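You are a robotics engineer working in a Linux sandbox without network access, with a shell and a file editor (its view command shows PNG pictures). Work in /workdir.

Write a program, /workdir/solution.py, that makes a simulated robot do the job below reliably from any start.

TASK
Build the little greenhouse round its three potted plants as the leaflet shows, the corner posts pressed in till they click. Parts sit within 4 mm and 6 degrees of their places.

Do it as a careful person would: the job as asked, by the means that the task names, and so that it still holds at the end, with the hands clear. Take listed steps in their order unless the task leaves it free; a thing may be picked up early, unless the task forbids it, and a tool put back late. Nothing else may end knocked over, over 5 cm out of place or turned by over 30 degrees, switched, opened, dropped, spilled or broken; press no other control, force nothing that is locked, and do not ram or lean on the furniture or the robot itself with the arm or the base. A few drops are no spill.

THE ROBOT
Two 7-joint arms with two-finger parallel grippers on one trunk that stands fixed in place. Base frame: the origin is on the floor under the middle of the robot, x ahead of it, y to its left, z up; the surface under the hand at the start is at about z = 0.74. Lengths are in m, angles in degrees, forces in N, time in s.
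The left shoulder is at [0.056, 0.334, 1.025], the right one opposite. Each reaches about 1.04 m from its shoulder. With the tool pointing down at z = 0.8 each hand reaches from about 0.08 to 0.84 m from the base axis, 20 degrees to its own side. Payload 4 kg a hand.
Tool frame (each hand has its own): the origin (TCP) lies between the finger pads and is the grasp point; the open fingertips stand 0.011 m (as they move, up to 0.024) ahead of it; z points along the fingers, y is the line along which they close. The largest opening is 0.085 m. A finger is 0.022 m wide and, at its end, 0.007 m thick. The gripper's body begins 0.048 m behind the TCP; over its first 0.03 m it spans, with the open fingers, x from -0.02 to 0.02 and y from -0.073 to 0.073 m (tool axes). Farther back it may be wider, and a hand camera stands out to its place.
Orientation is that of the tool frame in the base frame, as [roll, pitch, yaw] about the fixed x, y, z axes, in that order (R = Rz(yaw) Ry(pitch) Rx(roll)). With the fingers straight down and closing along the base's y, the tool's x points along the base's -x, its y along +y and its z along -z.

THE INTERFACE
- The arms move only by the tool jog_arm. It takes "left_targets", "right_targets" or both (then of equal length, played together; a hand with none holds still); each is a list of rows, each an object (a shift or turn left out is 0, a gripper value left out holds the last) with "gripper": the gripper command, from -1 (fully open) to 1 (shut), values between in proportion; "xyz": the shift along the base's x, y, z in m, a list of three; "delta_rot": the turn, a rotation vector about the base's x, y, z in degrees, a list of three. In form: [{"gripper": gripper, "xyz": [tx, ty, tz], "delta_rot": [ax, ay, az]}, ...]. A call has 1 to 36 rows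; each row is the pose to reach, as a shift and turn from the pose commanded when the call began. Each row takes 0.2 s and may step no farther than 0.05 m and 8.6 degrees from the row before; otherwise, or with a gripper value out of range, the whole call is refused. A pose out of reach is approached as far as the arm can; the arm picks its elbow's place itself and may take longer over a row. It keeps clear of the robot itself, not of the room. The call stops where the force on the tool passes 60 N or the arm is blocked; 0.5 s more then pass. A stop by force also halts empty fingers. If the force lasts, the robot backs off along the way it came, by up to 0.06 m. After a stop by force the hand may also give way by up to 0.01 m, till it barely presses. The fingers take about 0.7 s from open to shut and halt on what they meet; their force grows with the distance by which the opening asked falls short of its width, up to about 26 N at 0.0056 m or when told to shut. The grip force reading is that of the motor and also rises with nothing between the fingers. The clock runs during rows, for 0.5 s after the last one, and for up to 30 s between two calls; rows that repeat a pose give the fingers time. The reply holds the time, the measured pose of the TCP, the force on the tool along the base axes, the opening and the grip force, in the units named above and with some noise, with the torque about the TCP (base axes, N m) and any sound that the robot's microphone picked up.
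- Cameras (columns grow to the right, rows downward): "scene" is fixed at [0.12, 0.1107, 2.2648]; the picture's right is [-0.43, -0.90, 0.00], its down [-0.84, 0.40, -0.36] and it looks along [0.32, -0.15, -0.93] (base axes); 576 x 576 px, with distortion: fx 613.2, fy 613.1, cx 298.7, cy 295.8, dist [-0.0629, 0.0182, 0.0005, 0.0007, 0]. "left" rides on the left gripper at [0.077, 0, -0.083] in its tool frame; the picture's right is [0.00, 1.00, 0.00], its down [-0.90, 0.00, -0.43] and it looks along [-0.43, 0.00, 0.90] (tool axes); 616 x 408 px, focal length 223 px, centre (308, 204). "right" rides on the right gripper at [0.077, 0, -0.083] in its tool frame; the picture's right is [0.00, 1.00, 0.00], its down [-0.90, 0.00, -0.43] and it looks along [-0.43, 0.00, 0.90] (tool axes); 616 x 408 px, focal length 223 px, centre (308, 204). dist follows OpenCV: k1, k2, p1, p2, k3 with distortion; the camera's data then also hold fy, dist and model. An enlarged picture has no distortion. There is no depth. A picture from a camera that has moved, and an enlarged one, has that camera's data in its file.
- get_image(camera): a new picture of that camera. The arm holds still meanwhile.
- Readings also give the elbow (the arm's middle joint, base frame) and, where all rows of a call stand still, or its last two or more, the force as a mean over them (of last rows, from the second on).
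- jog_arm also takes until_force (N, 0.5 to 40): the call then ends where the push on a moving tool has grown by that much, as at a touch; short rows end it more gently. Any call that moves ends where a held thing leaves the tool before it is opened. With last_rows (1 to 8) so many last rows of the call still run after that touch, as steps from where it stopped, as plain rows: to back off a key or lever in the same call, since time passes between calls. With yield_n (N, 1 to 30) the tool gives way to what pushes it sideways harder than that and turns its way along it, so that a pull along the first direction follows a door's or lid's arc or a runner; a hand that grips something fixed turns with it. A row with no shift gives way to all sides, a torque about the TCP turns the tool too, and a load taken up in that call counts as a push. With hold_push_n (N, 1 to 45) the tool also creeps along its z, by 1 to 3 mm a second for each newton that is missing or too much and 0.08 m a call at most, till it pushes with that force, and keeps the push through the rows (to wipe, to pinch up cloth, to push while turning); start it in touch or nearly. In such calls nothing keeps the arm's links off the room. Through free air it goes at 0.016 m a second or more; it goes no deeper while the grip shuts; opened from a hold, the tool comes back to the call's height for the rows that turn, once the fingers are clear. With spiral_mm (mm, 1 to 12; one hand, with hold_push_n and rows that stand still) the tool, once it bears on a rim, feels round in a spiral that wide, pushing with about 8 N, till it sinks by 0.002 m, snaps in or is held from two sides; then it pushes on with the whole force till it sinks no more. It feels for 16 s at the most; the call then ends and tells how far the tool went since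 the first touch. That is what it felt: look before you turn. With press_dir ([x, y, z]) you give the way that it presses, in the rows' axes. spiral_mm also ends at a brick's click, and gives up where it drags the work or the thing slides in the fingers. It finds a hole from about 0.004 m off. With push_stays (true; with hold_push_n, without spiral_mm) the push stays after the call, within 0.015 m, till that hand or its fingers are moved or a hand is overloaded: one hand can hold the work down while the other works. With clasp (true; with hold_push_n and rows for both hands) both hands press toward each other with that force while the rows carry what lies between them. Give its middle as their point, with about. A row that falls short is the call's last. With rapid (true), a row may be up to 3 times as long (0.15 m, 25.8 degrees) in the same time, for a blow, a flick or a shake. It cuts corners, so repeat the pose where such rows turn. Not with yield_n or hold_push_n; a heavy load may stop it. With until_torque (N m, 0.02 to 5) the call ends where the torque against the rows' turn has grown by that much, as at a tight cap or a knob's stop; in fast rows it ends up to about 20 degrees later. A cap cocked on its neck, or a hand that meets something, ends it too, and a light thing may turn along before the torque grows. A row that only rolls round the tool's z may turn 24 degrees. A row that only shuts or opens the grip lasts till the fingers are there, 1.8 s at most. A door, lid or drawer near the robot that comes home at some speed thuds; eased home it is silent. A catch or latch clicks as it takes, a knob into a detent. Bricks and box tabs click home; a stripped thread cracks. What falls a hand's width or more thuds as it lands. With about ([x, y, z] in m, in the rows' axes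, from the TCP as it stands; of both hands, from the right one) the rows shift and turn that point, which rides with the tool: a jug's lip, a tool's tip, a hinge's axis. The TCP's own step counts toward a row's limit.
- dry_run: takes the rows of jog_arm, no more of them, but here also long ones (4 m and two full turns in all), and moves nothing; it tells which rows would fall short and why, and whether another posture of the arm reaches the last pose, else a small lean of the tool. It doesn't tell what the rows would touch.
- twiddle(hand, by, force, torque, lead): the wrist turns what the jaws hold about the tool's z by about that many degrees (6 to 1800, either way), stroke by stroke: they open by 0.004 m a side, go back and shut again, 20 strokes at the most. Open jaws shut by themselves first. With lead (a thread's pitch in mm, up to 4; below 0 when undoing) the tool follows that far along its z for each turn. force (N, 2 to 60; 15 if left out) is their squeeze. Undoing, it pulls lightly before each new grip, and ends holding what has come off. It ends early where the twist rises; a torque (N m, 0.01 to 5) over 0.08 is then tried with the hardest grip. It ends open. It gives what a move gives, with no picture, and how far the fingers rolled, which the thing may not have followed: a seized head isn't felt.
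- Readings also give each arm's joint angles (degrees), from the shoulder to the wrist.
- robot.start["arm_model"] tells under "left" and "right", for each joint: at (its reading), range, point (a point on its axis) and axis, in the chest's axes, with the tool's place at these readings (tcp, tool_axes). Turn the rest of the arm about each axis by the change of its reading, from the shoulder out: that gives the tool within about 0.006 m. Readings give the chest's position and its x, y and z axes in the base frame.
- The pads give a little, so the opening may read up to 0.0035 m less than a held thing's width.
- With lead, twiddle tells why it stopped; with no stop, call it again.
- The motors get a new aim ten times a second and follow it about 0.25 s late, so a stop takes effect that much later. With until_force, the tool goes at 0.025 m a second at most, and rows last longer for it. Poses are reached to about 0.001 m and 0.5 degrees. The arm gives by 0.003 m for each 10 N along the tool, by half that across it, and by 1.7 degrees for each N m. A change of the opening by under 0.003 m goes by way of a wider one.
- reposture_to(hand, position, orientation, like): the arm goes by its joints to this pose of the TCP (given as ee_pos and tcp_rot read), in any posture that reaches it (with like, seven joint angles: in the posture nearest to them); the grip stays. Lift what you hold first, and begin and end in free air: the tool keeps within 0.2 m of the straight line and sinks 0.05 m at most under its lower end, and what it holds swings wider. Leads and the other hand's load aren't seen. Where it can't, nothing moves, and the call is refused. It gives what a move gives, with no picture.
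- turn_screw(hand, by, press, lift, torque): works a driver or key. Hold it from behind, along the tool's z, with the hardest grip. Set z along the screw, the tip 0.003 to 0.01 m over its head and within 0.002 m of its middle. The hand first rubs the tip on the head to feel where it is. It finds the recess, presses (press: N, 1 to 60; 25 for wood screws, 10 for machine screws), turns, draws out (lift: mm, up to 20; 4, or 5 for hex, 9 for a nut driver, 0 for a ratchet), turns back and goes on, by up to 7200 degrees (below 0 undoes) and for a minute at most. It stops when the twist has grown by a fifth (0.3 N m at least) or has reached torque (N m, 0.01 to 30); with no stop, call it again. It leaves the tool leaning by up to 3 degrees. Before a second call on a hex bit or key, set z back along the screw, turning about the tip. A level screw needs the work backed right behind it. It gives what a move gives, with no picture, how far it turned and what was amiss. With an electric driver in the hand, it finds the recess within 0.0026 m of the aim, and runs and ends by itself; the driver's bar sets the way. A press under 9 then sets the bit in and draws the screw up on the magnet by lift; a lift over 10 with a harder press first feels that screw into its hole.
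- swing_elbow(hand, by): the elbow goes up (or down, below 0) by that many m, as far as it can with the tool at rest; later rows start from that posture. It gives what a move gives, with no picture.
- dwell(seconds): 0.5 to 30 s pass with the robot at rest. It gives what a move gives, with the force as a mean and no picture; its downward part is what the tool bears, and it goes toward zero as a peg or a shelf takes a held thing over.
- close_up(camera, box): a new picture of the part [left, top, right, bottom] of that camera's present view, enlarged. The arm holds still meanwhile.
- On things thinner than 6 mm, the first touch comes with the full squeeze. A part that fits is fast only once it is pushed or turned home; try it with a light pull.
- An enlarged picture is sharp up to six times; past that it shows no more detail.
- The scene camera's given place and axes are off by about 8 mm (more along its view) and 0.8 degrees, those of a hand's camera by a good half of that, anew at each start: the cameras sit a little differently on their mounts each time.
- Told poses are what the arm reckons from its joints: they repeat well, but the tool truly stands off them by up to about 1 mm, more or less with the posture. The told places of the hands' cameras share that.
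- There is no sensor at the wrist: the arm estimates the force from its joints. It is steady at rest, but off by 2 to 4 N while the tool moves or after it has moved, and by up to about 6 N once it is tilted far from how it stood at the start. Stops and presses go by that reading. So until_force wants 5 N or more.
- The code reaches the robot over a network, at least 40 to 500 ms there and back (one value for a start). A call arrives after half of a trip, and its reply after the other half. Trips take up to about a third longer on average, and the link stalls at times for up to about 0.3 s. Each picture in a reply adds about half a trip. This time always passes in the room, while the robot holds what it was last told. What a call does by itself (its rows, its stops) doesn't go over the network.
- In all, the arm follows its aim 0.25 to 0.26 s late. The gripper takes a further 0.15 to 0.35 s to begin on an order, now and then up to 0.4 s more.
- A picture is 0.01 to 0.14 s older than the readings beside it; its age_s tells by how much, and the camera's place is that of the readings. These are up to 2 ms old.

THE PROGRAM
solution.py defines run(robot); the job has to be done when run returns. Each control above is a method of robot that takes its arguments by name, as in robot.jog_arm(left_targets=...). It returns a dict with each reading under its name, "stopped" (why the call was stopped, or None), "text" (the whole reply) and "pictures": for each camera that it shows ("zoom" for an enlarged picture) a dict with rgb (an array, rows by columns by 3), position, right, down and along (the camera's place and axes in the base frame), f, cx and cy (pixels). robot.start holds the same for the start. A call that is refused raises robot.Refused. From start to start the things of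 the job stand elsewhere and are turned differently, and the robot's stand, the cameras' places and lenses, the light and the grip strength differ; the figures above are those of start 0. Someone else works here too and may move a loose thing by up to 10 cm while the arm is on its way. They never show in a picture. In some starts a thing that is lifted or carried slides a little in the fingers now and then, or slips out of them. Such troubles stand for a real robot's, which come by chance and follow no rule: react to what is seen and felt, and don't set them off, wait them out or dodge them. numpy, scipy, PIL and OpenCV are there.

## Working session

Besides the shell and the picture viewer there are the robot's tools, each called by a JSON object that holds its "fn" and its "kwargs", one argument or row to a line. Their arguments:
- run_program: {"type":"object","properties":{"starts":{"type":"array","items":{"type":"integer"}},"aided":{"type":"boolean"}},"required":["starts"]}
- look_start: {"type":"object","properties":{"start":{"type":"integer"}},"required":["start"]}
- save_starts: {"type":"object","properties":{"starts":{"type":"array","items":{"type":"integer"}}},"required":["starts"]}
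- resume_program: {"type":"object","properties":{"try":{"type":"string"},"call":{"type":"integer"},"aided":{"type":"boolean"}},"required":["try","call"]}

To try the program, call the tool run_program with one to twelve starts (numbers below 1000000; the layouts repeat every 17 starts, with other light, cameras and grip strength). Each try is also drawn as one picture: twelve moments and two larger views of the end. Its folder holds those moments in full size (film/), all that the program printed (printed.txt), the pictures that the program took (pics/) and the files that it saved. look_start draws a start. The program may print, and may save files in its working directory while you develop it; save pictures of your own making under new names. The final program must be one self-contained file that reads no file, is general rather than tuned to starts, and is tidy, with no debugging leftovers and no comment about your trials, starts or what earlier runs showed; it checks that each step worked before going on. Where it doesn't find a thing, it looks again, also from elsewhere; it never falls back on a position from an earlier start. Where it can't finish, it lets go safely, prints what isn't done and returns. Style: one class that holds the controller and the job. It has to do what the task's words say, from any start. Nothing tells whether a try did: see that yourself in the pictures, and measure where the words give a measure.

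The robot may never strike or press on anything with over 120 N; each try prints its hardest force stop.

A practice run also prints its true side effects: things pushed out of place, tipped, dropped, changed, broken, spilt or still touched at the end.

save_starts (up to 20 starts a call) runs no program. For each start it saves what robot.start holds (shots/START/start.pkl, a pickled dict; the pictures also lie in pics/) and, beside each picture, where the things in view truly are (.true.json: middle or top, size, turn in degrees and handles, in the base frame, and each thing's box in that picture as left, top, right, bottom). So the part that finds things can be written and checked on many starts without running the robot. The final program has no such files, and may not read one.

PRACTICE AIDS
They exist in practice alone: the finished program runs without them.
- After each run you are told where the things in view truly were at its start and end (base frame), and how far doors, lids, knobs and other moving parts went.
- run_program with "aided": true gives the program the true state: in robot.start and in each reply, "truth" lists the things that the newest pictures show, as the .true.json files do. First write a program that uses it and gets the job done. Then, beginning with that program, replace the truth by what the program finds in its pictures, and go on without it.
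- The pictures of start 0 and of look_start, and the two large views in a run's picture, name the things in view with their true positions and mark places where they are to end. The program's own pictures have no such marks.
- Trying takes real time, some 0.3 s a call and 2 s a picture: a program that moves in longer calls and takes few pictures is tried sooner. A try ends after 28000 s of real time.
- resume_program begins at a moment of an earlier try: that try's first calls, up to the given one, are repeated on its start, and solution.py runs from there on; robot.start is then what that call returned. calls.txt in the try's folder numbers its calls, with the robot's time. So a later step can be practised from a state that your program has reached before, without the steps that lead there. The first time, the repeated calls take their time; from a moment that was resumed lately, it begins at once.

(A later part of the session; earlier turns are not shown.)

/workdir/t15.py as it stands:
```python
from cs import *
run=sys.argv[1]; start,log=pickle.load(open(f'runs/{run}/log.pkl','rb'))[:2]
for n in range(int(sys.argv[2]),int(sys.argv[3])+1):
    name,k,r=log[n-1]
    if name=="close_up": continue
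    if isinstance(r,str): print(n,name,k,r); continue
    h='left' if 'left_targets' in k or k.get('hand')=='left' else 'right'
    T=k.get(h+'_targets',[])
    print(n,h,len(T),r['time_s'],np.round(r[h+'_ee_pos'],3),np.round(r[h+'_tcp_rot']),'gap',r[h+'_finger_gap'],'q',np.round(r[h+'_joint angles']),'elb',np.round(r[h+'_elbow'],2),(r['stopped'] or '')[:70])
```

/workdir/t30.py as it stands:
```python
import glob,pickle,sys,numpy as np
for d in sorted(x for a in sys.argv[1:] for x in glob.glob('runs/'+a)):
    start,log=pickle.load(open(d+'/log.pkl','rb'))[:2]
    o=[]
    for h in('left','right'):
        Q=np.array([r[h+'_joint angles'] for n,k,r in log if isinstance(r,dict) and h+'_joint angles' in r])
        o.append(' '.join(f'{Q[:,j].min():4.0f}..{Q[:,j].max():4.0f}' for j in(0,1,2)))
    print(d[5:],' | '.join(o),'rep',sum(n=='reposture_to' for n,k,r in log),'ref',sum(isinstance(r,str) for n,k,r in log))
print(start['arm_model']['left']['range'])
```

{"fn": "run_program", "kwargs": {
  "starts": [112,129,115,116,101,102,103,104,105,106,107,108]
}}

```text
start 112: the program ran to its end; ended at 1008 s after 606 calls; force stops 0; side effects: none; picture: runs/015_start112/film.png
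truly, at the start (base frame, m): potted ruby houseleek middle [0.485, -0.389, 0.762], turned 167.0 degrees; potted white ghost plant middle [0.759, -0.013, 0.774], turned -166.0 degrees; potted golden sedum middle [0.659, -0.141, 0.783], turned -75.0 degrees; long wall pane middle [0.629, 0.38, 0.795], turned -90.0 degrees; long wall pane middle [0.679, 0.38, 0.795], turned -90.0 degrees; short wall pane middle [0.579, 0.45, 0.795], turned -90.0 degrees; short wall pane middle [0.579, 0.31, 0.795], turned -90.0 degrees; roof frame middle [0.752, -0.28, 0.771], turned -162.0 degrees; roof pane middle [0.515, 0.38, 0.766], turned -90.0 degrees; roof pane middle [0.499, -0.19, 0.758], turned -88.0 degrees; ridge cap middle [0.422, 0.253, 0.751], turned -77.0 degrees; corner post middle [0.733, 0.47, 0.809], turned -90.0 degrees; corner post middle [0.733, 0.41, 0.809], turned -90.0 degrees; corner post middle [0.733, 0.35, 0.809], turned -90.0 degrees; corner post middle [0.733, 0.29, 0.809], turned -90.0 degrees; greenhouse pane board middle [0.595, 0.38, 0.755], turned -90.0 degrees
truly, at the end (base frame, m): potted ruby houseleek middle [0.625, 0.145, 0.795], turned -147.0 degrees; potted white ghost plant middle [0.625, 0.085, 0.796], turned 134.0 degrees; potted golden sedum middle [0.625, 0.025, 0.796], turned -15.0 degrees; long wall pane middle [0.569, 0.084, 0.808], turned 90.0 degrees; long wall pane middle [0.68, 0.086, 0.808], turned -90.0 degrees; short wall pane middle [0.625, -0.015, 0.808], turned 0.0 degrees; short wall pane middle [0.625, 0.185, 0.808], turned 0.0 degrees; roof frame middle [0.625, 0.086, 0.879], turned -90.0 degrees; roof pane middle [0.587, 0.085, 0.887], turned -90.0 degrees; roof pane middle [0.664, 0.087, 0.887], turned -90.0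 degrees; ridge cap middle [0.626, 0.085, 0.904], turned 90.0 degrees; corner post middle [0.57, -0.015, 0.806], turned -90.0 degrees; corner post middle [0.68, -0.015, 0.806], turned -90.0 degrees; corner post middle [0.57, 0.185, 0.806], turned -90.0 degrees; corner post middle [0.68, 0.185, 0.806], turned -90.0 degrees; greenhouse roof board middle [0.622, -0.204, 0.748], turned -89.0 degrees
ridge cap: the left arm was stopped on its way
ridge cap: the left arm was stopped on its way
ridge cap: the left arm was stopped on its way
The greenhouse is built.

start 129: the program ran to its end; ended at 1015 s after 594 calls; force stops 0; side effects: none; picture: runs/015_start129/film.png
truly, at the start (base frame, m): potted ruby houseleek middle [0.485, -0.389, 0.762], turned 167.0 degrees; potted white ghost plant middle [0.759, -0.013, 0.774], turned -166.0 degrees; potted golden sedum middle [0.659, -0.141, 0.783], turned -75.0 degrees; long wall pane middle [0.629, 0.38, 0.795], turned -90.0 degrees; long wall pane middle [0.679, 0.38, 0.795], turned -90.0 degrees; short wall pane middle [0.579, 0.45, 0.795], turned -90.0 degrees; short wall pane middle [0.579, 0.31, 0.795], turned -90.0 degrees; roof frame middle [0.752, -0.28, 0.771], turned -162.0 degrees; roof pane middle [0.515, 0.38, 0.766], turned -90.0 degrees; roof pane middle [0.499, -0.19, 0.758], turned -88.0 degrees; ridge cap middle [0.422, 0.253, 0.751], turned -77.0 degrees; corner post middle [0.733, 0.47, 0.809], turned -90.0 degrees; corner post middle [0.733, 0.41, 0.809], turned -90.0 degrees; corner post middle [0.733, 0.35, 0.809], turned -90.0 degrees; corner post middle [0.733, 0.29, 0.809], turned -90.0 degrees; greenhouse roof board middle [0.622, -0.204, 0.748], turned -89.0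 degrees
truly, at the end (base frame, m): potted ruby houseleek middle [0.627, 0.145, 0.795], turned -147.0 degrees; potted white ghost plant middle [0.625, 0.085, 0.796], turned -106.0 degrees; potted golden sedum middle [0.625, 0.026, 0.796], turned -19.0 degrees; long wall pane middle [0.681, 0.084, 0.808], turned 90.0 degrees; long wall pane middle [0.57, 0.085, 0.808], turned -90.0 degrees; short wall pane middle [0.625, -0.014, 0.808], turned 0.0 degrees; short wall pane middle [0.625, 0.185, 0.808], turned -1.0 degrees; roof frame middle [0.625, 0.084, 0.879], turned -90.0 degrees; roof pane middle [0.663, 0.084, 0.887], turned -90.0 degrees; roof pane middle [0.587, 0.085, 0.887], turned -90.0 degrees; ridge cap middle [0.625, 0.084, 0.904], turned 90.0 degrees; corner post middle [0.68, -0.015, 0.806], turned -90.0 degrees; corner post middle [0.57, -0.015, 0.806], turned -90.0 degrees; corner post middle [0.57, 0.185, 0.806], turned -90.0 degrees; corner post middle [0.68, 0.185, 0.806], turned -90.0 degrees; greenhouse roof board middle [0.622, -0.204, 0.748], turned -89.0 degrees
ridge cap: the left arm was stopped on its way
ridge cap: the left arm was stopped on its way
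ridge cap: the left arm was stopped on its way
The greenhouse is built.

start 115: the program ran to its end; ended at 750 s after 448 calls; force stops 0; side effects: none; picture: runs/015_start115/film.png
truly, at the start (base frame, m): potted ruby houseleek middle [0.395, -0.374, 0.782], turned 140.0 degrees; potted white ghost plant middle [0.425, -0.068, 0.774], turned -116.0 degrees; potted golden sedum middle [0.492, -0.408, 0.774], turned -2.0 degrees; long wall pane middle [0.579, 0.33, 0.795], turned -90.0 degrees; long wall pane middle [0.629, 0.33, 0.795], turned -90.0 degrees; short wall pane middle [0.529, 0.4, 0.795], turned -90.0 degrees; short wall pane middle [0.529, 0.26, 0.795], turned -90.0 degrees; roof frame middle [0.635, -0.255, 0.771], turned -90.0 degrees; roof pane middle [0.465, 0.33, 0.766], turned -90.0 degrees; roof pane middle [0.441, -0.236, 0.758], turned 175.0 degrees; ridge cap middle [0.403, 0.106, 0.754], turned -62.0 degrees; corner post middle [0.683, 0.42, 0.809], turned -90.0 degrees; corner post middle [0.683, 0.36, 0.809], turned -90.0 degrees; corner post middle [0.683, 0.3, 0.809], turned -90.0 degrees; corner post middle [0.683, 0.24, 0.809], turned -90.0 degrees; greenhouse pane board middle [0.545, 0.33, 0.755], turned -90.0 degrees
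truly, at the end (base frame, m): potted ruby houseleek middle [0.574, 0.095, 0.795], turned -131.0 degrees; potted white ghost plant middle [0.575, 0.035, 0.796], turned -57.0 degrees; potted golden sedum middle [0.575, -0.025, 0.796], turned 118.0 degrees; long wall pane middle [0.63, 0.035, 0.808], turned 90.0 degrees; long wall pane middle [0.52, 0.035, 0.808], turned -90.0 degrees; short wall pane middle [0.575, 0.135, 0.808], turned 0.0 degrees; short wall pane middle [0.575, -0.064, 0.808], turned -180.0 degrees; roof frame middle [0.575, 0.036, 0.879], turned -90.0 degrees; roof pane middle [0.537, 0.034, 0.887], turned -90.0 degrees; roof pane middle [0.613, 0.037, 0.887], turned -90.0 degrees; ridge cap middle [0.575, 0.036, 0.904], turned 90.0 degrees; corner post middle [0.52, -0.065, 0.806], turned -90.0 degrees; corner post middle [0.52, 0.135, 0.806], turned -90.0 degrees; corner post middle [0.63, -0.065, 0.806], turned -90.0 degrees; corner post middle [0.63, 0.135, 0.806], turned -90.0 degrees; greenhouse roof board middle [0.545, -0.255, 0.748], turned -90.0 degrees
The greenhouse is built.

start 116: the program ran to its end; ended at 766 s after 443 calls; force stops 0; side effects: none; picture: runs/015_start116/film.png
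truly, at the start (base frame, m): potted ruby houseleek middle [0.466, -0.379, 0.773], turned -62.0 degrees; potted white ghost plant middle [0.449, 0.205, 0.774], turned 138.0 degrees; potted golden sedum middle [0.483, 0.075, 0.774], turned -26.0 degrees; long wall pane middle [0.629, 0.43, 0.795], turned -90.0 degrees; long wall pane middle [0.679, 0.43, 0.795], turned -90.0 degrees; short wall pane middle [0.579, 0.5, 0.795], turned -90.0 degrees; short wall pane middle [0.579, 0.36, 0.795], turned -90.0 degrees; roof frame middle [0.758, -0.207, 0.771], turned -161.0 degrees; roof pane middle [0.515, 0.43, 0.766], turned -90.0 degrees; roof pane middle [0.516, -0.076, 0.764], turned 171.0 degrees; ridge cap middle [0.452, 0.43, 0.765], turned -90.0 degrees; corner post middle [0.733, 0.52, 0.809], turned -90.0 degrees; corner post middle [0.733, 0.46, 0.809], turned -90.0 degrees; corner post middle [0.733, 0.4, 0.809], turned -90.0 degrees; corner post middle [0.733, 0.34, 0.809], turned -90.0 degrees; greenhouse roof board middle [0.607, -0.143, 0.748], turned -91.0 degrees
truly, at the end (base frame, m): potted ruby houseleek middle [0.625, 0.196, 0.795], turned 29.0 degrees; potted white ghost plant middle [0.625, 0.135, 0.796], turned 19.0 degrees; potted golden sedum middle [0.625, 0.075, 0.796], turned -86.0 degrees; long wall pane middle [0.57, 0.135, 0.808], turned 90.0 degrees; long wall pane middle [0.681, 0.134, 0.808], turned -90.0 degrees; short wall pane middle [0.626, 0.235, 0.808], turned 0.0 degrees; short wall pane middle [0.626, 0.035, 0.808], turned 0.0 degrees; roof frame middle [0.626, 0.135, 0.879], turned -90.0 degrees; roof pane middle [0.588, 0.135, 0.887], turned -90.0 degrees; roof pane middle [0.664, 0.137, 0.887], turned -90.0 degrees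; ridge cap middle [0.626, 0.135, 0.904], turned -90.0 degrees; corner post middle [0.57, 0.235, 0.806], turned -90.0 degrees; corner post middle [0.57, 0.035, 0.806], turned -90.0 degrees; corner post middle [0.68, 0.035, 0.806], turned -90.0 degrees; corner post middle [0.68, 0.235, 0.806], turned -89.0 degrees; greenhouse roof board middle [0.607, -0.143, 0.748], turned -91.0 degrees
The greenhouse is built.

start 101: the program ran to its end; ended at 701 s after 446 calls; force stops 0; side effects: none; picture: runs/015_start101/film.png
truly, at the start (base frame, m): potted ruby houseleek middle [0.539, -0.323, 0.782], turned -170.0 degrees; potted white ghost plant middle [0.509, 0.076, 0.774], turned 127.0 degrees; potted golden sedum middle [0.493, 0.0, 0.774], turned -98.0 degrees; long wall pane middle [0.679, 0.38, 0.795], turned -90.0 degrees; long wall pane middle [0.729, 0.38, 0.795], turned -90.0 degrees; short wall pane middle [0.629, 0.45, 0.795], turned -90.0 degrees; short wall pane middle [0.629, 0.31, 0.795], turned -90.0 degrees; roof frame middle [0.773, -0.233, 0.771], turned -94.0 degrees; roof pane middle [0.565, 0.38, 0.766], turned -90.0 degrees; roof pane middle [0.61, -0.205, 0.766], turned -90.0 degrees; ridge cap middle [0.502, 0.38, 0.765], turned -90.0 degrees; corner post middle [0.783, 0.47, 0.809], turned -90.0 degrees; corner post middle [0.783, 0.41, 0.809], turned -90.0 degrees; corner post middle [0.783, 0.35, 0.809], turned -90.0 degrees; corner post middle [0.783, 0.29, 0.809], turned -90.0 degrees; greenhouse roof board middle [0.645, -0.205, 0.748], turned -90.0 degrees
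truly, at the end (base frame, m): potted ruby houseleek middle [0.675, 0.145, 0.795], turned -80.0 degrees; potted white ghost plant middle [0.675, 0.085, 0.796], turned 157.0 degrees; potted golden sedum middle [0.675, 0.025, 0.796], turned -39.0 degrees; long wall pane middle [0.73, 0.084, 0.808], turned 90.0 degrees; long wall pane middle [0.62, 0.086, 0.808], turned -90.0 degrees; short wall pane middle [0.675, 0.185, 0.808], turned 180.0 degrees; short wall pane middle [0.675, -0.015, 0.808], turned 180.0 degrees; roof frame middle [0.675, 0.085, 0.879], turned -90.0 degrees; roof pane middle [0.713, 0.083, 0.887], turned -90.0 degrees; roof pane middle [0.637, 0.086, 0.887], turned -90.0 degrees; ridge cap middle [0.675, 0.085, 0.904], turned 90.0 degrees; corner post middle [0.73, -0.015, 0.806], turned -90.0 degrees; corner post middle [0.62, 0.185, 0.806], turned -90.0 degrees; corner post middle [0.73, 0.185, 0.806], turned -90.0 degrees; corner post middle [0.62, -0.015, 0.806], turned -90.0 degrees; greenhouse roof board middle [0.645, -0.205, 0.748], turned -90.0 degrees
The greenhouse is built.

start 102: the program ran to its end; ended at 795 s after 485 calls; force stops 0; side effects: none; picture: runs/015_start102/film.png
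truly, at the start (base frame, m): potted ruby houseleek middle [0.561, -0.459, 0.773], turned -71.0 degrees; potted white ghost plant middle [0.486, -0.224, 0.783], turned -126.0 degrees; potted golden sedum middle [0.528, -0.099, 0.774], turned -64.0 degrees; long wall pane middle [0.673, 0.286, 0.795], turned -90.0 degrees; long wall pane middle [0.723, 0.286, 0.795], turned -90.0 degrees; short wall pane middle [0.622, 0.356, 0.795], turned -90.0 degrees; short wall pane middle [0.623, 0.216, 0.795], turned -90.0 degrees; roof frame middle [0.779, -0.366, 0.771], turned -38.0 degrees; roof pane middle [0.552, 0.322, 0.766], turned -85.0 degrees; roof pane middle [0.61, -0.305, 0.766], turned -90.0 degrees; ridge cap middle [0.49, 0.053, 0.754], turned -88.0 degrees; corner post middle [0.777, 0.376, 0.809], turned -90.0 degrees; corner post middle [0.777, 0.316, 0.809], turned -90.0 degrees; corner post middle [0.777, 0.256, 0.809], turned -90.0 degrees; corner post middle [0.777, 0.196, 0.809], turned -90.0 degrees; greenhouse roof board middle [0.645, -0.305, 0.748], turned -90.0 degrees
truly, at the end (base frame, m): potted ruby houseleek middle [0.675, 0.045, 0.795], turned -101.0 degrees; potted white ghost plant middle [0.675, -0.015, 0.796], turned -36.0 degrees; potted golden sedum middle [0.676, -0.075, 0.796], turned -4.0 degrees; long wall pane middle [0.729, -0.015, 0.808], turned -90.0 degrees; long wall pane middle [0.62, -0.016, 0.808], turned -90.0 degrees; short wall pane middle [0.674, -0.115, 0.808], turned -180.0 degrees; short wall pane middle [0.675, 0.084, 0.808], turned 0.0 degrees; roof frame middle [0.675, -0.015, 0.879], turned 90.0 degrees; roof pane middle [0.713, -0.016, 0.887], turned -90.0 degrees; roof pane middle [0.637, -0.015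, 0.887], turned -90.0 degrees; ridge cap middle [0.675, -0.014, 0.904], turned -90.0 degrees; corner post middle [0.62, 0.085, 0.806], turned -90.0 degrees; corner post middle [0.73, 0.085, 0.806], turned -90.0 degrees; corner post middle [0.62, -0.115, 0.806], turned -90.0 degrees; corner post middle [0.73, -0.115, 0.806], turned -90.0 degrees; greenhouse roof board middle [0.645, -0.305, 0.748], turned -90.0 degrees
left wall pane: it slipped out of the fingers
The greenhouse is built.

start 103: the program ran to its end; ended at 814 s after 446 calls; force stops 0; side effects: none; picture: runs/015_start103/film.png
truly, at the start (base frame, m): potted ruby houseleek middle [0.475, -0.277, 0.782], turned -129.0 degrees; potted white ghost plant middle [0.46, -0.128, 0.762], turned -142.0 degrees; potted golden sedum middle [0.53, -0.454, 0.774], turned -144.0 degrees; long wall pane middle [0.629, 0.28, 0.795], turned -90.0 degrees; long wall pane middle [0.679, 0.28, 0.795], turned -90.0 degrees; short wall pane middle [0.579, 0.35, 0.795], turned -90.0 degrees; short wall pane middle [0.579, 0.21, 0.795], turned -90.0 degrees; roof frame middle [0.694, -0.282, 0.771], turned 94.0 degrees; roof pane middle [0.515, 0.28, 0.766], turned -90.0 degrees; roof pane middle [0.448, -0.466, 0.756], turned 87.0 degrees; ridge cap middle [0.452, 0.28, 0.765], turned -90.0 degrees; corner post middle [0.733, 0.37, 0.809], turned -90.0 degrees; corner post middle [0.733, 0.31, 0.809], turned -90.0 degrees; corner post middle [0.733, 0.25, 0.809], turned -90.0 degrees; corner post middle [0.733, 0.19, 0.809], turned -90.0 degrees; slate base middle [0.625, -0.015, 0.756], turned -90.0 degrees
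truly, at the end (base frame, m): potted ruby houseleek middle [0.625, 0.045, 0.795], turned 170.0 degrees; potted white ghost plant middle [0.626, -0.015, 0.796], turned -101.0 degrees; potted golden sedum middle [0.625, -0.075, 0.796], turned 126.0 degrees; long wall pane middle [0.571, -0.016, 0.808], turned -90.0 degrees; long wall pane middle [0.681, -0.016, 0.808], turned 90.0 degrees; short wall pane middle [0.625, -0.116, 0.808], turned 180.0 degrees; short wall pane middle [0.627, 0.085, 0.808], turned 0.0 degrees; roof frame middle [0.625, -0.015, 0.879], turned -90.0 degrees; roof pane middle [0.587, -0.016, 0.887], turned -90.0 degrees; roof pane middle [0.663, -0.016, 0.887], turned -90.0 degrees; ridge cap middle [0.625, -0.016, 0.904], turned -90.0 degrees; corner post middle [0.57, -0.115, 0.806], turned -90.0 degrees; corner post middle [0.68, 0.085, 0.806], turned -90.0 degrees; corner post middle [0.57, 0.085, 0.806], turned -90.0 degrees; corner post middle [0.68, -0.115, 0.806], turned -90.0 degrees; greenhouse roof board middle [0.595, -0.305, 0.748], turned -90.0 degrees
The greenhouse is built.

start 104: the program ran to its end; ended at 722 s after 443 calls; force stops 0; side effects: none; picture: runs/015_start104/film.png
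truly, at the start (base frame, m): potted ruby houseleek middle [0.362, -0.147, 0.773], turned 16.0 degrees; potted white ghost plant middle [0.446, -0.096, 0.774], turned 68.0 degrees; potted golden sedum middle [0.382, -0.3, 0.783], turned 3.0 degrees; long wall pane middle [0.576, 0.295, 0.795], turned -93.0 degrees; long wall pane middle [0.626, 0.292, 0.795], turned -93.0 degrees; short wall pane middle [0.53, 0.367, 0.795], turned -93.0 degrees; short wall pane middle [0.523, 0.227, 0.795], turned -93.0 degrees; roof frame middle [0.687, -0.388, 0.77], turned -79.0 degrees; roof pane middle [0.449, 0.337, 0.764], turned 86.0 degrees; roof pane middle [0.51, -0.305, 0.766], turned -90.0 degrees; ridge cap middle [0.349, 0.127, 0.754], turned -90.0 degrees; corner post middle [0.685, 0.379, 0.809], turned -93.0 degrees; corner post middle [0.682, 0.319, 0.809], turned -93.0 degrees; corner post middle [0.679, 0.259, 0.809], turned -93.0 degrees; corner post middle [0.676, 0.199, 0.809], turned -93.0 degrees; greenhouse pane board middle [0.542, 0.296, 0.755], turned -93.0 degrees
truly, at the end (base frame, m): potted ruby houseleek middle [0.576, 0.045, 0.795], turned 16.0 degrees; potted white ghost plant middle [0.575, -0.015, 0.796], turned 8.0 degrees; potted golden sedum middle [0.576, -0.074, 0.796], turned 34.0 degrees; long wall pane middle [0.631, -0.016, 0.808], turned 90.0 degrees; long wall pane middle [0.521, -0.016, 0.808], turned 90.0 degrees; short wall pane middle [0.576, -0.115, 0.808], turned -180.0 degrees; short wall pane middle [0.576, 0.085, 0.808], turned -180.0 degrees; roof frame middle [0.575, -0.015, 0.879], turned 90.0 degrees; roof pane middle [0.613, -0.014, 0.887], turned 90.0 degrees; roof pane middle [0.537, -0.014, 0.887], turned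 -90.0 degrees; ridge cap middle [0.575, -0.014, 0.904], turned -90.0 degrees; corner post middle [0.63, -0.115, 0.806], turned -90.0 degrees; corner post middle [0.63, 0.085, 0.806], turned -90.0 degrees; corner post middle [0.52, 0.085, 0.806], turned -90.0 degrees; corner post middle [0.52, -0.115, 0.806], turned -90.0 degrees; greenhouse roof board middle [0.545, -0.305, 0.748], turned -90.0 degrees
The greenhouse is built.

start 105: the program ran to its end; ended at 718 s after 442 calls; force stops 0; side effects: none; picture: runs/015_start105/film.png
truly, at the start (base frame, m): potted ruby houseleek middle [0.525, -0.358, 0.773], turned -78.0 degrees; potted white ghost plant middle [0.48, 0.029, 0.774], turned -93.0 degrees; potted golden sedum middle [0.443, -0.183, 0.783], turned 104.0 degrees; long wall pane middle [0.629, 0.38, 0.795], turned -90.0 degrees; long wall pane middle [0.679, 0.38, 0.795], turned -90.0 degrees; short wall pane middle [0.579, 0.45, 0.795], turned -90.0 degrees; short wall pane middle [0.579, 0.31, 0.795], turned -90.0 degrees; roof frame middle [0.734, -0.276, 0.771], turned 169.0 degrees; roof pane middle [0.515, 0.38, 0.766], turned -90.0 degrees; roof pane middle [0.56, -0.205, 0.766], turned -90.0 degrees; ridge cap middle [0.451, 0.312, 0.765], turned -98.0 degrees; corner post middle [0.733, 0.47, 0.809], turned -90.0 degrees; corner post middle [0.733, 0.41, 0.809], turned -90.0 degrees; corner post middle [0.733, 0.35, 0.809], turned -90.0 degrees; corner post middle [0.733, 0.29, 0.809], turned -90.0 degrees; greenhouse pane board middle [0.595, 0.38, 0.755], turned -90.0 degrees
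truly, at the end (base frame, m): potted ruby houseleek middle [0.625, 0.145, 0.795], turned -14.0 degrees; potted white ghost plant middle [0.625, 0.085, 0.796], turned -153.0 degrees; potted golden sedum middle [0.625, 0.024, 0.796], turned -171.0 degrees; long wall pane middle [0.571, 0.084, 0.808], turned 90.0 degrees; long wall pane middle [0.681, 0.085, 0.808], turned 90.0 degrees; short wall pane middle [0.626, -0.015, 0.808], turned 180.0 degrees; short wall pane middle [0.626, 0.185, 0.808], turned 0.0 degrees; roof frame middle [0.625, 0.085, 0.879], turned -90.0 degrees; roof pane middle [0.663, 0.086, 0.887], turned -90.0 degrees; roof pane middle [0.587, 0.086, 0.887], turned -90.0 degrees; ridge cap middle [0.625, 0.085, 0.904], turned 90.0 degrees; corner post middle [0.68, -0.015, 0.806], turned -90.0 degrees; corner post middle [0.68, 0.185, 0.806], turned -90.0 degrees; corner post middle [0.57, -0.015, 0.806], turned -90.0 degrees; corner post middle [0.57, 0.185, 0.806], turned -90.0 degrees; greenhouse roof board middle [0.595, -0.205, 0.748], turned -90.0 degrees
The greenhouse is built.

start 106: the program ran to its end; ended at 865 s after 442 calls; force stops 0; side effects: none; picture: runs/015_start106/film.png
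truly, at the start (base frame, m): potted ruby houseleek middle [0.443, -0.279, 0.782], turned 128.0 degrees; potted white ghost plant middle [0.474, 0.0, 0.774], turned 48.0 degrees; potted golden sedum middle [0.474, -0.094, 0.774], turned 6.0 degrees; long wall pane middle [0.629, 0.28, 0.795], turned -90.0 degrees; long wall pane middle [0.679, 0.28, 0.795], turned -90.0 degrees; short wall pane middle [0.579, 0.35, 0.795], turned -90.0 degrees; short wall pane middle [0.579, 0.21, 0.795], turned -90.0 degrees; roof frame middle [0.672, -0.366, 0.771], turned 85.0 degrees; roof pane middle [0.515, 0.28, 0.766], turned -90.0 degrees; roof pane middle [0.56, -0.305, 0.766], turned -90.0 degrees; ridge cap middle [0.452, 0.28, 0.765], turned -90.0 degrees; corner post middle [0.733, 0.37, 0.809], turned -90.0 degrees; corner post middle [0.733, 0.31, 0.809], turned -90.0 degrees; corner post middle [0.733, 0.25, 0.809], turned -90.0 degrees; corner post middle [0.733, 0.19, 0.809], turned -90.0 degrees; greenhouse pane board middle [0.595, 0.28, 0.755], turned -90.0 degrees
truly, at the end (base frame, m): potted ruby houseleek middle [0.625, 0.045, 0.795], turned -172.0 degrees; potted white ghost plant middle [0.625, -0.015, 0.796], turned -12.0 degrees; potted golden sedum middle [0.625, -0.076, 0.796], turned -53.0 degrees; long wall pane middle [0.569, -0.015, 0.808], turned -90.0 degrees; long wall pane middle [0.68, -0.017, 0.808], turned -90.0 degrees; short wall pane middle [0.626, -0.116, 0.808], turned -180.0 degrees; short wall pane middle [0.626, 0.084, 0.808], turned 0.0 degrees; roof frame middle [0.625, -0.016, 0.879], turned 90.0 degrees; roof pane middle [0.663, -0.014, 0.887], turned -90.0 degrees; roof pane middle [0.586, -0.015, 0.887], turned -90.0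 degrees; ridge cap middle [0.625, -0.016, 0.904], turned -90.0 degrees; corner post middle [0.57, -0.115, 0.806], turned -90.0 degrees; corner post middle [0.68, -0.115, 0.806], turned -90.0 degrees; corner post middle [0.68, 0.085, 0.806], turned -90.0 degrees; corner post middle [0.57, 0.085, 0.806], turned -90.0 degrees; greenhouse roof board middle [0.595, -0.305, 0.748], turned -90.0 degrees
The greenhouse is built.

start 107: the program ran to its end; ended at 737 s after 443 calls; force stops 0; side effects: none; picture: runs/015_start107/film.png
truly, at the start (base frame, m): potted ruby houseleek middle [0.395, -0.315, 0.782], turned 17.0 degrees; potted white ghost plant middle [0.707, 0.084, 0.774], turned -55.0 degrees; potted golden sedum middle [0.416, 0.095, 0.774], turned -33.0 degrees; long wall pane middle [0.579, 0.38, 0.795], turned -90.0 degrees; long wall pane middle [0.629, 0.38, 0.795], turned -90.0 degrees; short wall pane middle [0.529, 0.45, 0.795], turned -90.0 degrees; short wall pane middle [0.529, 0.31, 0.795], turned -90.0 degrees; roof frame middle [0.635, -0.205, 0.771], turned -90.0 degrees; roof pane middle [0.465, 0.38, 0.766], turned -90.0 degrees; roof pane middle [0.514, -0.348, 0.759], turned 97.0 degrees; ridge cap middle [0.402, 0.38, 0.765], turned -90.0 degrees; corner post middle [0.683, 0.47, 0.809], turned -90.0 degrees; corner post middle [0.683, 0.41, 0.809], turned -90.0 degrees; corner post middle [0.683, 0.35, 0.809], turned -90.0 degrees; corner post middle [0.683, 0.29, 0.809], turned -90.0 degrees; greenhouse roof board middle [0.545, -0.205, 0.748], turned -90.0 degrees
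truly, at the end (base frame, m): potted ruby houseleek middle [0.574, 0.145, 0.795], turned -73.0 degrees; potted white ghost plant middle [0.575, 0.085, 0.796], turned 65.0 degrees; potted golden sedum middle [0.575, 0.026, 0.796], turned 27.0 degrees; long wall pane middle [0.63, 0.084, 0.808], turned -90.0 degrees; long wall pane middle [0.52, 0.085, 0.808], turned -90.0 degrees; short wall pane middle [0.575, -0.015, 0.808], turned 0.0 degrees; short wall pane middle [0.576, 0.185, 0.808], turned 180.0 degrees; roof frame middle [0.575, 0.085, 0.879], turned -90.0 degrees; roof pane middle [0.537, 0.084, 0.887], turned -90.0 degrees; roof pane middle [0.613, 0.084, 0.887], turned -90.0 degrees; ridge cap middle [0.574, 0.084, 0.904], turned 90.0 degrees; corner post middle [0.52, 0.185, 0.806], turned -90.0 degrees; corner post middle [0.63, 0.185, 0.806], turned -90.0 degrees; corner post middle [0.63, -0.015, 0.806], turned -90.0 degrees; corner post middle [0.52, -0.015, 0.806], turned -90.0 degrees; greenhouse roof board middle [0.545, -0.205, 0.748], turned -90.0 degrees
The greenhouse is built.

start 108: the program ran to its end; ended at 709 s after 442 calls; force stops 0; side effects: none; picture: runs/015_start108/film.png
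truly, at the start (base frame, m): potted ruby houseleek middle [0.445, -0.296, 0.782], turned -118.0 degrees; potted white ghost plant middle [0.457, 0.005, 0.774], turned 49.0 degrees; potted golden sedum middle [0.473, 0.135, 0.774], turned -119.0 degrees; long wall pane middle [0.628, 0.389, 0.795], turned -92.0 degrees; long wall pane middle [0.678, 0.387, 0.795], turned -92.0 degrees; short wall pane middle [0.58, 0.461, 0.795], turned -92.0 degrees; short wall pane middle [0.575, 0.321, 0.795], turned -92.0 degrees; roof frame middle [0.734, -0.283, 0.771], turned 159.0 degrees; roof pane middle [0.514, 0.393, 0.766], turned -92.0 degrees; roof pane middle [0.56, -0.205, 0.766], turned -90.0 degrees; ridge cap middle [0.451, 0.395, 0.765], turned -92.0 degrees; corner post middle [0.735, 0.475, 0.809], turned -92.0 degrees; corner post middle [0.733, 0.415, 0.809], turned -92.0 degrees; corner post middle [0.73, 0.355, 0.809], turned -92.0 degrees; corner post middle [0.728, 0.295, 0.809], turned -92.0 degrees; greenhouse roof board middle [0.595, -0.205, 0.748], turned -90.0 degrees
truly, at the end (base frame, m): potted ruby houseleek middle [0.625, 0.145, 0.795], turned -58.0 degrees; potted white ghost plant middle [0.626, 0.084, 0.796], turned 109.0 degrees; potted golden sedum middle [0.625, 0.025, 0.796], turned -59.0 degrees; long wall pane middle [0.681, 0.085, 0.808], turned 90.0 degrees; long wall pane middle [0.57, 0.085, 0.808], turned -90.0 degrees; short wall pane middle [0.626, 0.185, 0.808], turned 180.0 degrees; short wall pane middle [0.626, -0.015, 0.808], turned 180.0 degrees; roof frame middle [0.624, 0.085, 0.879], turned -90.0 degrees; roof pane middle [0.663, 0.083, 0.887], turned -90.0 degrees; roof pane middle [0.586, 0.085, 0.887],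 turned -90.0 degrees; ridge cap middle [0.624, 0.084, 0.904], turned 91.0 degrees; corner post middle [0.68, -0.015, 0.806], turned -90.0 degrees; corner post middle [0.57, -0.015, 0.806], turned -90.0 degrees; corner post middle [0.57, 0.185, 0.806], turned -90.0 degrees; corner post middle [0.68, 0.185, 0.806], turned -90.0 degrees; greenhouse roof board middle [0.595, -0.205, 0.748], turned -90.0 degrees
The greenhouse is built.
```

```bash
cd /workdir && cp -r src bak/src015 && python3 rep.py '015*' | cut -c1-200; python3 t30.py '015*'
```

```text
== 015_start101 real time 1137
#333 t=521 roof frame: right cost 22.9 lean 30 yaw 85>90 from [ 771.3 -234.3 748.1]
 site q 0.49 [-0.6 -0.5 0.1 -0. -0. 0.1]
   repostures 4
== 015_start102 real time 1302
#245 t=406 left wall pane: left cost 1.6 lean 12 yaw -90>-0 from [623.4 214.9 747.3]
 #256 t=424.1 jog_arm ['stopped in row 9 (left hand): the held thing left the tool; the commanded pose is now the measured one']
#256 t=424 SETBACK it slipped out of the fingers
#317 t=518 far wall pane: left cost 8.0 lean 45 yaw -90>-90 from [673.7 285.1 747.3]
 aim #330 n2 q 0.97 step [ 0.5 0.1 -11.4 0.1 -0.5 0.1] qs [39, 48, 51, 50, 43, 38, 35]
   repostures 4
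== 015_start103 real time 1283
#135 t=253 far right post: left cost 1.7 lean 30 yaw 0>0 from [733.4 190.5 766.1]
 take #143 n1 q 0.49 step [ 0.5 0.5 -1. 0. -0. 0.3]
#273 t=498 far wall pane: left cost 1.7 lean 22 yaw 90>-90 from [679.6 279.6 744.9]
 aim #292 n2 q 0.77 step [-3.2 0. 0.4 0. 2.1 0. ] qs [40, 33, 29, 28, 31, 30, 36]
   repostures 2
== 015_start104 real time 1145
#335 t=544 roof frame: right cost 0.8 lean 12 yaw -79>90 from [ 685.2 -386.4 747.7]
 site q 0.44 [-0.2 0. 0.1 -0. -0. -0. ]
   repostures 2
== 015_start105 real time 1157
   repostures 2
== 015_start106 real time 1367
   repostures 2
== 015_start107 real time 1180
#331 t=544 roof frame: right cost 0.9 lean 12 yaw 90>90 from [ 634. -205.6 748.4]
 site q 0.46 [-0.2 -0.1 0.1 0. -0. 0.1]
   repostures 2
== 015_start108 real time 1158
   repostures 2
== 015_start112 real time 1560
#67 t=112 potted ruby houseleek: right cost 7.5 lean 90 yaw -89>-44 from [ 484.3 -355.9 757.4] STAGE
#215 t=379 near left post: left cost 0.2 lean 12 yaw 0>0 from [731.8 350.4 764.8]
 rest [0.5 0.2 3.5] F [-0.2, -3.2, 2.3] heard: snap
#350 t=594 roof frame: right cost 1.0 lean 22 yaw 18>90 from [ 752.4 -279.4 748.6]
 site q 0.49 [ 0. -0.2 0.1 0. -0. 0. ]
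#398 t=671 near roof pane: right cost 1.9 lean 22 yaw -28>-28 from [ 499.1 -189.7 747.7] STAGE
#444 t=753 ridge cap: left cost 16.7 lean 22 yaw 113>-90 from [423. 252.8 748.2]
 #447 t=767.4 jog_arm ["left hand out of reach, approached as far as the arm can: row 11 (row 11: the arm would meet the robot's body; short by 0.018 m and 4.0 degrees)"]
#447 t=767 SETBACK the left arm was stopped on its way
#486 t=816 ridge cap: left cost 16.7 lean 22 yaw 113>-90 from [423.3 252.8 748.2]
 #489 t=833.8 jog_arm ["left hand out of reach, approached as far as the arm can: row 11 (row 11: the arm would meet the robot's body; short by 0.018 m and 4.0 degrees)"]
#489 t=834 SETBACK the left arm was stopped on its way
#527 t=880 ridge cap: left cost 21.4 lean 22 yaw 113>-90 from [423.2 253.1 748.2]
 #530 t=897.8 jog_arm ["left hand out of reach, approached as far as the arm can: row 11 (row 11: the arm would meet the robot's body; short by 0.008 m and 2.0 degrees)"]
#530 t=898 SETBACK the left arm was stopped on its way
   repostures 10
== 015_start115 real time 1215
   repostures 4
== 015_start116 real time 1213
   repostures 2
== 015_start129 real time 1633
#63 t=105 potted ruby houseleek: right cost 7.5 lean 90 yaw -89>-44 from [ 482.4 -356.1 757. ] STAGE
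#407 t=689 near roof pane: right cost 4.4 lean 37 yaw 30>26 from [515.6 380.3 756.4]
 aim #420 n1 q 0.81 step [-0.4 -0.1 -4.6 -0.4 0.9 -1.6] qs [39, 39, 39, 35, 28, 26, 38]
#436 t=736 ridge cap: left cost 18.6 lean 22 yaw 113>-90 from [423.5 252.8 748.2]
 #440 t=759.2 jog_arm ["left hand out of reach, approached as far as the arm can: row 11 (row 11: the arm would meet the robot's body; short by 0.019 m and 5.0 degrees)"]
#440 t=759 SETBACK the left arm was stopped on its way
#479 t=813 ridge cap: left cost 17.8 lean 22 yaw 113>-90 from [423.6 252.6 748.2]
 #482 t=831.9 jog_arm ["left hand out of reach, approached as far as the arm can: row 11 (row 11: the arm would meet the robot's body; short by 0.008 m and 2.0 degrees)"]
#482 t=832 SETBACK the left arm was stopped on its way
#520 t=882 ridge cap: left cost 22.8 lean 22 yaw 113>-90 from [423.6 253. 748.2]
 #523 t=900.6 jog_arm ["left hand out of reach, approached as far as the arm can: row 11 (row 11: the arm would meet the robot's body; short by 0.009 m and 2.0 degrees)"]
#523 t=901 SETBACK the left arm was stopped on its way
#561 t=949 ridge cap: left cost 23.5 lean 15 yaw -70>90 from [423.7 252.7 748.3]
 aim #578 n2 q 0.77 step [-1.8 -0.1 -4.2 0. -0.2 -0.3] qs [32, 32, 32, 33, 34, 14, 33]
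   repostures 8
015_start101  -58.. 132  -32..  66  -43.. 110 |  -12..  81   -5..  74  -26..  51 rep 4 ref 0
015_start102  -34..  61  -10..  69  -45..  66 |  -23..  87   -5..  75  -20..  50 rep 4 ref 0
015_start103  -44..  59   -8..  62  -52..  44 |  -26..  58   -4..  64  -37..  49 rep 2 ref 0
015_start104  -57..  68   -9..  60  -69..  80 |  -36..  69   -5..  62  -49..  58 rep 2 ref 0
015_start105  -53..  61   -9..  60  -63..  55 |  -29..  69   -5..  70  -44..  56 rep 2 ref 0
015_start106  -48.. 135  -48..  65  -37..  82 |  -26..  79   -5..  68  -26..  48 rep 2 ref 0
015_start107  -54..  66   -9..  62  -63..  80 |  -17..  70   -5..  61  -26..  46 rep 2 ref 0
015_start108  -37..  63  -10..  58  -50..  70 |  -27..  70   -6..  63  -46..  58 rep 2 ref 0
015_start112  -60.. 134  -29.. 113  -57.. 147 |   -4..  71   -6..  61  -21..  61 rep 10 ref 0
015_start115  -45..  68  -10..  58  -49..  96 |  -40..  70   -5..  61  -78..  55 rep 4 ref 0
015_start116  -79..  62   -9..  63  -94..  55 |   -2..  64   -7..  66  -28..  55 rep 2 ref 0
015_start129  -60.. 106  -15.. 114  -78.. 148 |  -13..  70   -5..  70  -30..  47 rep 8 ref 0
[[-175.0, 175.0], [-126.0, 126.0], [-175.0, 175.0], [2.0, 145.0], [-175.0, 175.0], [-117.0, 117.0], [-175.0, 175.0]]
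```

```bash
cd /workdir && python3 t15.py 015_start112 436 450 | cut -c1-230; sed -n '/ridge cap: left cost/,$p' runs/015_start112/dev.txt | grep -v survey | tail -22 | cut -c1-200;  python3 t15.py 015_start112 566 606 | cut -c1-200
```

```text
436 left 1 740.7 [0.66  0.056 0.998] [180.  -6.   1.] gap 0.0276 q [ 20.  50. -18.  40.  16.  86. -32.] elb [0.36 0.23 1.3 ] 
437 left 1 741.6 [0.66  0.055 0.999] [180.  -6.   1.] gap 0.0276 q [ 20.  50. -18.  40.  16.  86. -32.] elb [0.36 0.23 1.3 ] 
439 left 24 747.3 [0.413 0.294 0.857] [-180.  -30.  -75.] gap 0.0853 q [-60.  41. -57. 125.   6.  28.  80.] elb [0.19 0.57 1.35] 
440 left 1 748.1 [0.413 0.294 0.857] [-180.  -30.  -75.] gap 0.0853 q [-60.  40. -57. 125.   6.  28.  80.] elb [0.19 0.57 1.35] 
442 left 14 751.8 [0.425 0.252 0.864] [180. -10.  -0.] gap 0.0853 q [ 12.  19.  -2. 125.   7.  26. -20.] elb [0.19 0.31 1.42] 
443 left 1 752.6 [0.424 0.252 0.864] [180. -10.  -0.] gap 0.0853 q [ 12.  19.  -2. 125.   7.  26. -20.] elb [0.19 0.31 1.42] 
445 left 21 759.0 [0.5   0.222 1.038] [180.  -5. 113.] gap 0.0853 q [  30.   23.   21.   80.   -4.   81. -123.] elb [0.21 0.25 1.41] 
446 left 0 760.6 [0.5   0.221 1.038] [180.  -5. 113.] gap 0.0853 q [  17.   23.    1.   80.    4.   81. -130.] elb [0.22 0.29 1.41] 
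447 left 13 767.4 [0.372 0.193 0.899] [133. -14. 119.] gap 0.0167 q [106. 102. 125. 130. -62.  78. -86.] elb [-0.04 -0.07  0.93] 
448 left 6 769.6 [0.332 0.158 0.946] [133. -14. 119.] gap 0.017 q [107. 104. 140. 124. -54.  92. -86.] elb [-0.04 -0.07  0.92] 
449 left 1 770.6 [0.333 0.158 0.95 ] [133. -14. 119.] gap 0.0167 q [107. 103. 140. 124. -54.  92. -86.] elb [-0.04 -0.07  0.92] 
450 left 0 777.5 [0.5   0.187 1.02 ] [180.  -5.  -0.] gap 0.017 q [ 19.  19.   0.  88.   2.  68. -19.] elb [0.19 0.29 1.42] 
  #529 t=890.8 reposture_to []
  #530 t=897.8 jog_arm ["left hand out of reach, approached as far as the arm can: row 11 (row 11: the arm would meet the robot's body; short by 0.008 m and 2.0 degrees)"]
#530 t=898 SETBACK the left arm was stopped on its way
  #532 t=907.0 reposture_to []
#568 t=943 ridge cap: left cost 22.3 lean 15 yaw -70>90 from [423.3 253.  748.4] 
  #570 t=951.1 reposture_to []
  take #573 n1 q 1.00 step [-1.   0.6 -0.8 -0.2 -0.1  0.3]  track [0. 0. 0. 0. 0. 0.]
  take #577 n1 q 0.95 step [ 0.8  0.1  0.8 -0.4 -0.1 -0.1]  track [0. 0. 0. 0. 0. 0.]
  take #577 n2 q 0.74 step [-0.  -0.1  0.1 -0.4 -0.1  0.1]  track [0. 0. 0. 0. 0. 0.]
    site q 0.86 [ 0.8 -0.1 -0.  -0.   0.   0. ]
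    site q 0.92 [ 1.  -1.   0.3 -0.1  0.1 -0.2]
  aim #585 n2 q 0.69 step [ 1.5  0.2  0.4  0.2 -0.   0.1]  track [0. 0. 0. 0. 0. 0.] qs [31, 31, 31, 31, 22, 11, 32]
    site q 0.86 [ 0.9 -0.  -0.   0.   0.   0. ]
    site q 0.87 [ 0.5 -0.8  0.6 -0.1  0.1 -0.1]
  aim #590 n2 q 0.78 step [-1.3  0.1 -0.4  0.1  0.1 -0.1]  track [0. 0. 0. 0. 0. 0.] qs [31, 32, 31, 33, 13, 12, 31]
    site q 0.87 [ 1.  -0.3 -0.2 -0.   0.   0.1]
    site q 0.87 [ 0.5 -0.8  0.6 -0.1  0.1 -0.1]
  aim #595 n2 q 0.74 step [-0.   0.2  0.1  0.1  0.1 -0.1]  track [0. 0. 0. 0. 0. 0.] qs [32, 33, 33, 32, 16, 12, 32]
  #599 t=992.7 jog_arm ["stopped in row 12 (left hand): the force on the tool changed by as much as was asked; the commanded pose now lies on the row's line, as far along as the tool got"]
    rest [ 0.2 -0.3  0.6] F [-0.7, -0.2, 0.1]  
  inspect #604 n1 q 1.00 step [ 0.2 -0.9  0.3 -0.2 -0.5  0. ]  track [0. 0. 0. 0. 0. 0.]
real time 1560
566 left 16 942.5 [0.425 0.252 0.864] [180. -10.   0.] gap 0.0853 q [ 55.  26.  54. 126. -37.  34.  25.] elb [0.17 0.18 1.4 ] 
567 left 1 943.3 [0.425 0.252 0.864] [180. -10.   0.] gap 0.0853 q [ 55.  26.  54. 126. -37.  34.  25.] elb [0.17 0.18 1.4 ] 
569 left 15 948.4 [0.5   0.228 1.036] [180.  -5. -70.] gap 0.0853 q [ 40.  21.  43.  87. -20.  76.  76.] elb [0.19 0.23 1.42] 
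570 left 0 951.1 [0.5   0.228 1.037] [180.  -5. -70.] gap 0.0853 q [11. 18.  2. 86. -5. 73. 62.] elb [0.19 0.31 1.42] 
571 left 13 954.6 [0.353 0.206 0.856] [-129.   10.  -65.] gap 0.017 q [ 88.  38.  23. 140.  71.  39. -67.] elb [0.08 0.07 1.36] 
572 left 1 955.5 [0.353 0.205 0.856] [-130.   10.  -66.] gap 0.017 q [ 88.  38.  23. 141.  71.  39. -67.] elb [0.08 0.07 1.36] 
574 left 3 956.9 [0.359 0.216 0.811] [-130.   10.  -65.] gap 0.017 q [ 89.  49.  28. 142.  82.  30. -82.] elb [0.07 0.01 1.3 ] 
575 left 14 960.4 [0.401 0.243 0.77 ] [-130.   10.  -65.] gap 0.017 q [  77.   58.   26.  142.  110.   31. -106.] elb [ 0.15 -0.02  1.25] 
576 left 1 961.2 [0.401 0.243 0.77 ] [-130.   10.  -65.] gap 0.017 q [  77.   58.   26.  141.  110.   31. -106.] elb [ 0.15 -0.02  1.25] 
578 left 1 962.2 [0.401 0.242 0.771] [-131.   10.  -66.] gap 0.017 q [  76.   57.   26.  142.  112.   31. -106.] elb [ 0.15 -0.01  1.25] 
579 left 1 963.5 [0.401 0.242 0.771] [-131.   10.  -66.] gap 0.0081 q [  76.   57.   26.  142.  112.   31. -106.] elb [ 0.15 -0.01  1.25] 
580 left 6 965.3 [0.401 0.242 0.802] [-131.   10.  -66.] gap 0.0081 q [ 79.  51.  31. 143. 106.  28. -97.] elb [0.13 0.01 1.29] 
581 left 36 973.6 [0.605 0.105 1.034] [173.  10.  74.] gap 0.0081 q [ 36.  37.  37.  63. -32.  82. -77.] elb [0.27 0.19 1.36] 
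582 left 6 975.4 [0.625 0.09  0.975] [180.  15.  90.] gap 0.0081 q [ 32.  44.  38.  62. -41.  82. -87.] elb [0.31 0.18 1.32] 
583 right 19 979.9 [ 0.42  -0.225  1.03 ] [ 180.   35. -110.] gap 0.0853 q [ 17.   5.  32. 117. -43.  63. -74.] elb [ 0.1  -0.32  1.44] 
584 left 1 980.7 [0.625 0.091 0.974] [180.  15.  90.] gap 0.0081 q [ 32.  44.  38.  62. -41.  82. -87.] elb [0.31 0.18 1.32] 
586 right 1 981.7 [ 0.42  -0.225  1.03 ] [ 180.   35. -110.] gap 0.0853 q [ 17.   5.  32. 117. -43.  63. -74.] elb [ 0.1  -0.32  1.44] 
588 left 1 983.1 [0.625 0.09  0.954] [-180.   15.   90.] gap 0.0081 q [ 33.  45.  37.  64. -41.  79. -87.] elb [0.32 0.17 1.32] 
589 left 1 984.0 [0.625 0.09  0.954] [-180.   15.   90.] gap 0.0081 q [ 33.  45.  37.  64. -41.  79. -87.] elb [0.32 0.17 1.32] 
591 right 1 985.0 [ 0.42  -0.225  1.03 ] [ 180.   35. -110.] gap 0.0853 q [ 17.   5.  32. 117. -43.  63. -74.] elb [ 0.1  -0.32  1.44] 
593 left 1 986.4 [0.625 0.092 0.954] [180.  15.  90.] gap 0.0081 q [ 33.  45.  37.  64. -41.  79. -86.] elb [0.32 0.17 1.32] 
594 left 1 987.3 [0.625 0.092 0.954] [180.  15.  90.] gap 0.0081 q [ 33.  45.  37.  64. -41.  79. -86.] elb [0.32 0.17 1.32] 
596 right 1 988.2 [ 0.42  -0.225  1.03 ] [ 180.   35. -110.] gap 0.0853 q [ 17.   5.  32. 117. -43.  63. -74.] elb [ 0.1  -0.32  1.44] 
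598 left 1 989.7 [0.626 0.091 0.953] [180.  15.  90.] gap 0.0081 q [ 33.  45.  37.  64. -41.  79. -86.] elb [0.32 0.17 1.32] 
599 left 13 992.7 [0.626 0.091 0.934] [180.  15.  90.] gap 0.0081 q [ 33.  46.  36.  66. -42.  76. -85.] elb [0.32 0.17 1.31] stopped in row 12 (left hand): the force on the tool changed by as muc
600 left 2 994.2 [0.626 0.091 0.934] [180.  15.  90.] gap 0.017 q [ 33.  46.  36.  66. -42.  76. -85.] elb [0.32 0.17 1.31] 
601 left 5 995.8 [0.625 0.092 0.994] [180.  15.  90.] gap 0.017 q [ 32.  44.  37.  59. -40.  84. -89.] elb [0.31 0.18 1.33] 
602 left 1 996.6 [0.656 0.1   1.023] [180.  15.  90.] gap 0.017 q [ 27.  47.  36.  46. -40.  92. -93.] elb [0.34 0.2  1.31] 
603 left 1 997.6 [0.655 0.1   1.023] [180.  15.  90.] gap 0.017 q [ 27.  47.  36.  46. -40.  92. -93.] elb [0.34 0.19 1.31] 
605 left 26 1003.6 [0.329 0.6   1.08 ] [180.   0.   0.] gap 0.017 q [-14.  11.  39.  90.  -7.  82.  53.] elb [0.14 0.36 1.44] 
606 right 20 1008.3 [ 0.421 -0.335  1.08 ] [180.   0.   0.] gap 0.0853 q [18.  7. 22. 93. -2. 80.  4.] elb [ 0.11 -0.32  1.44] 
```

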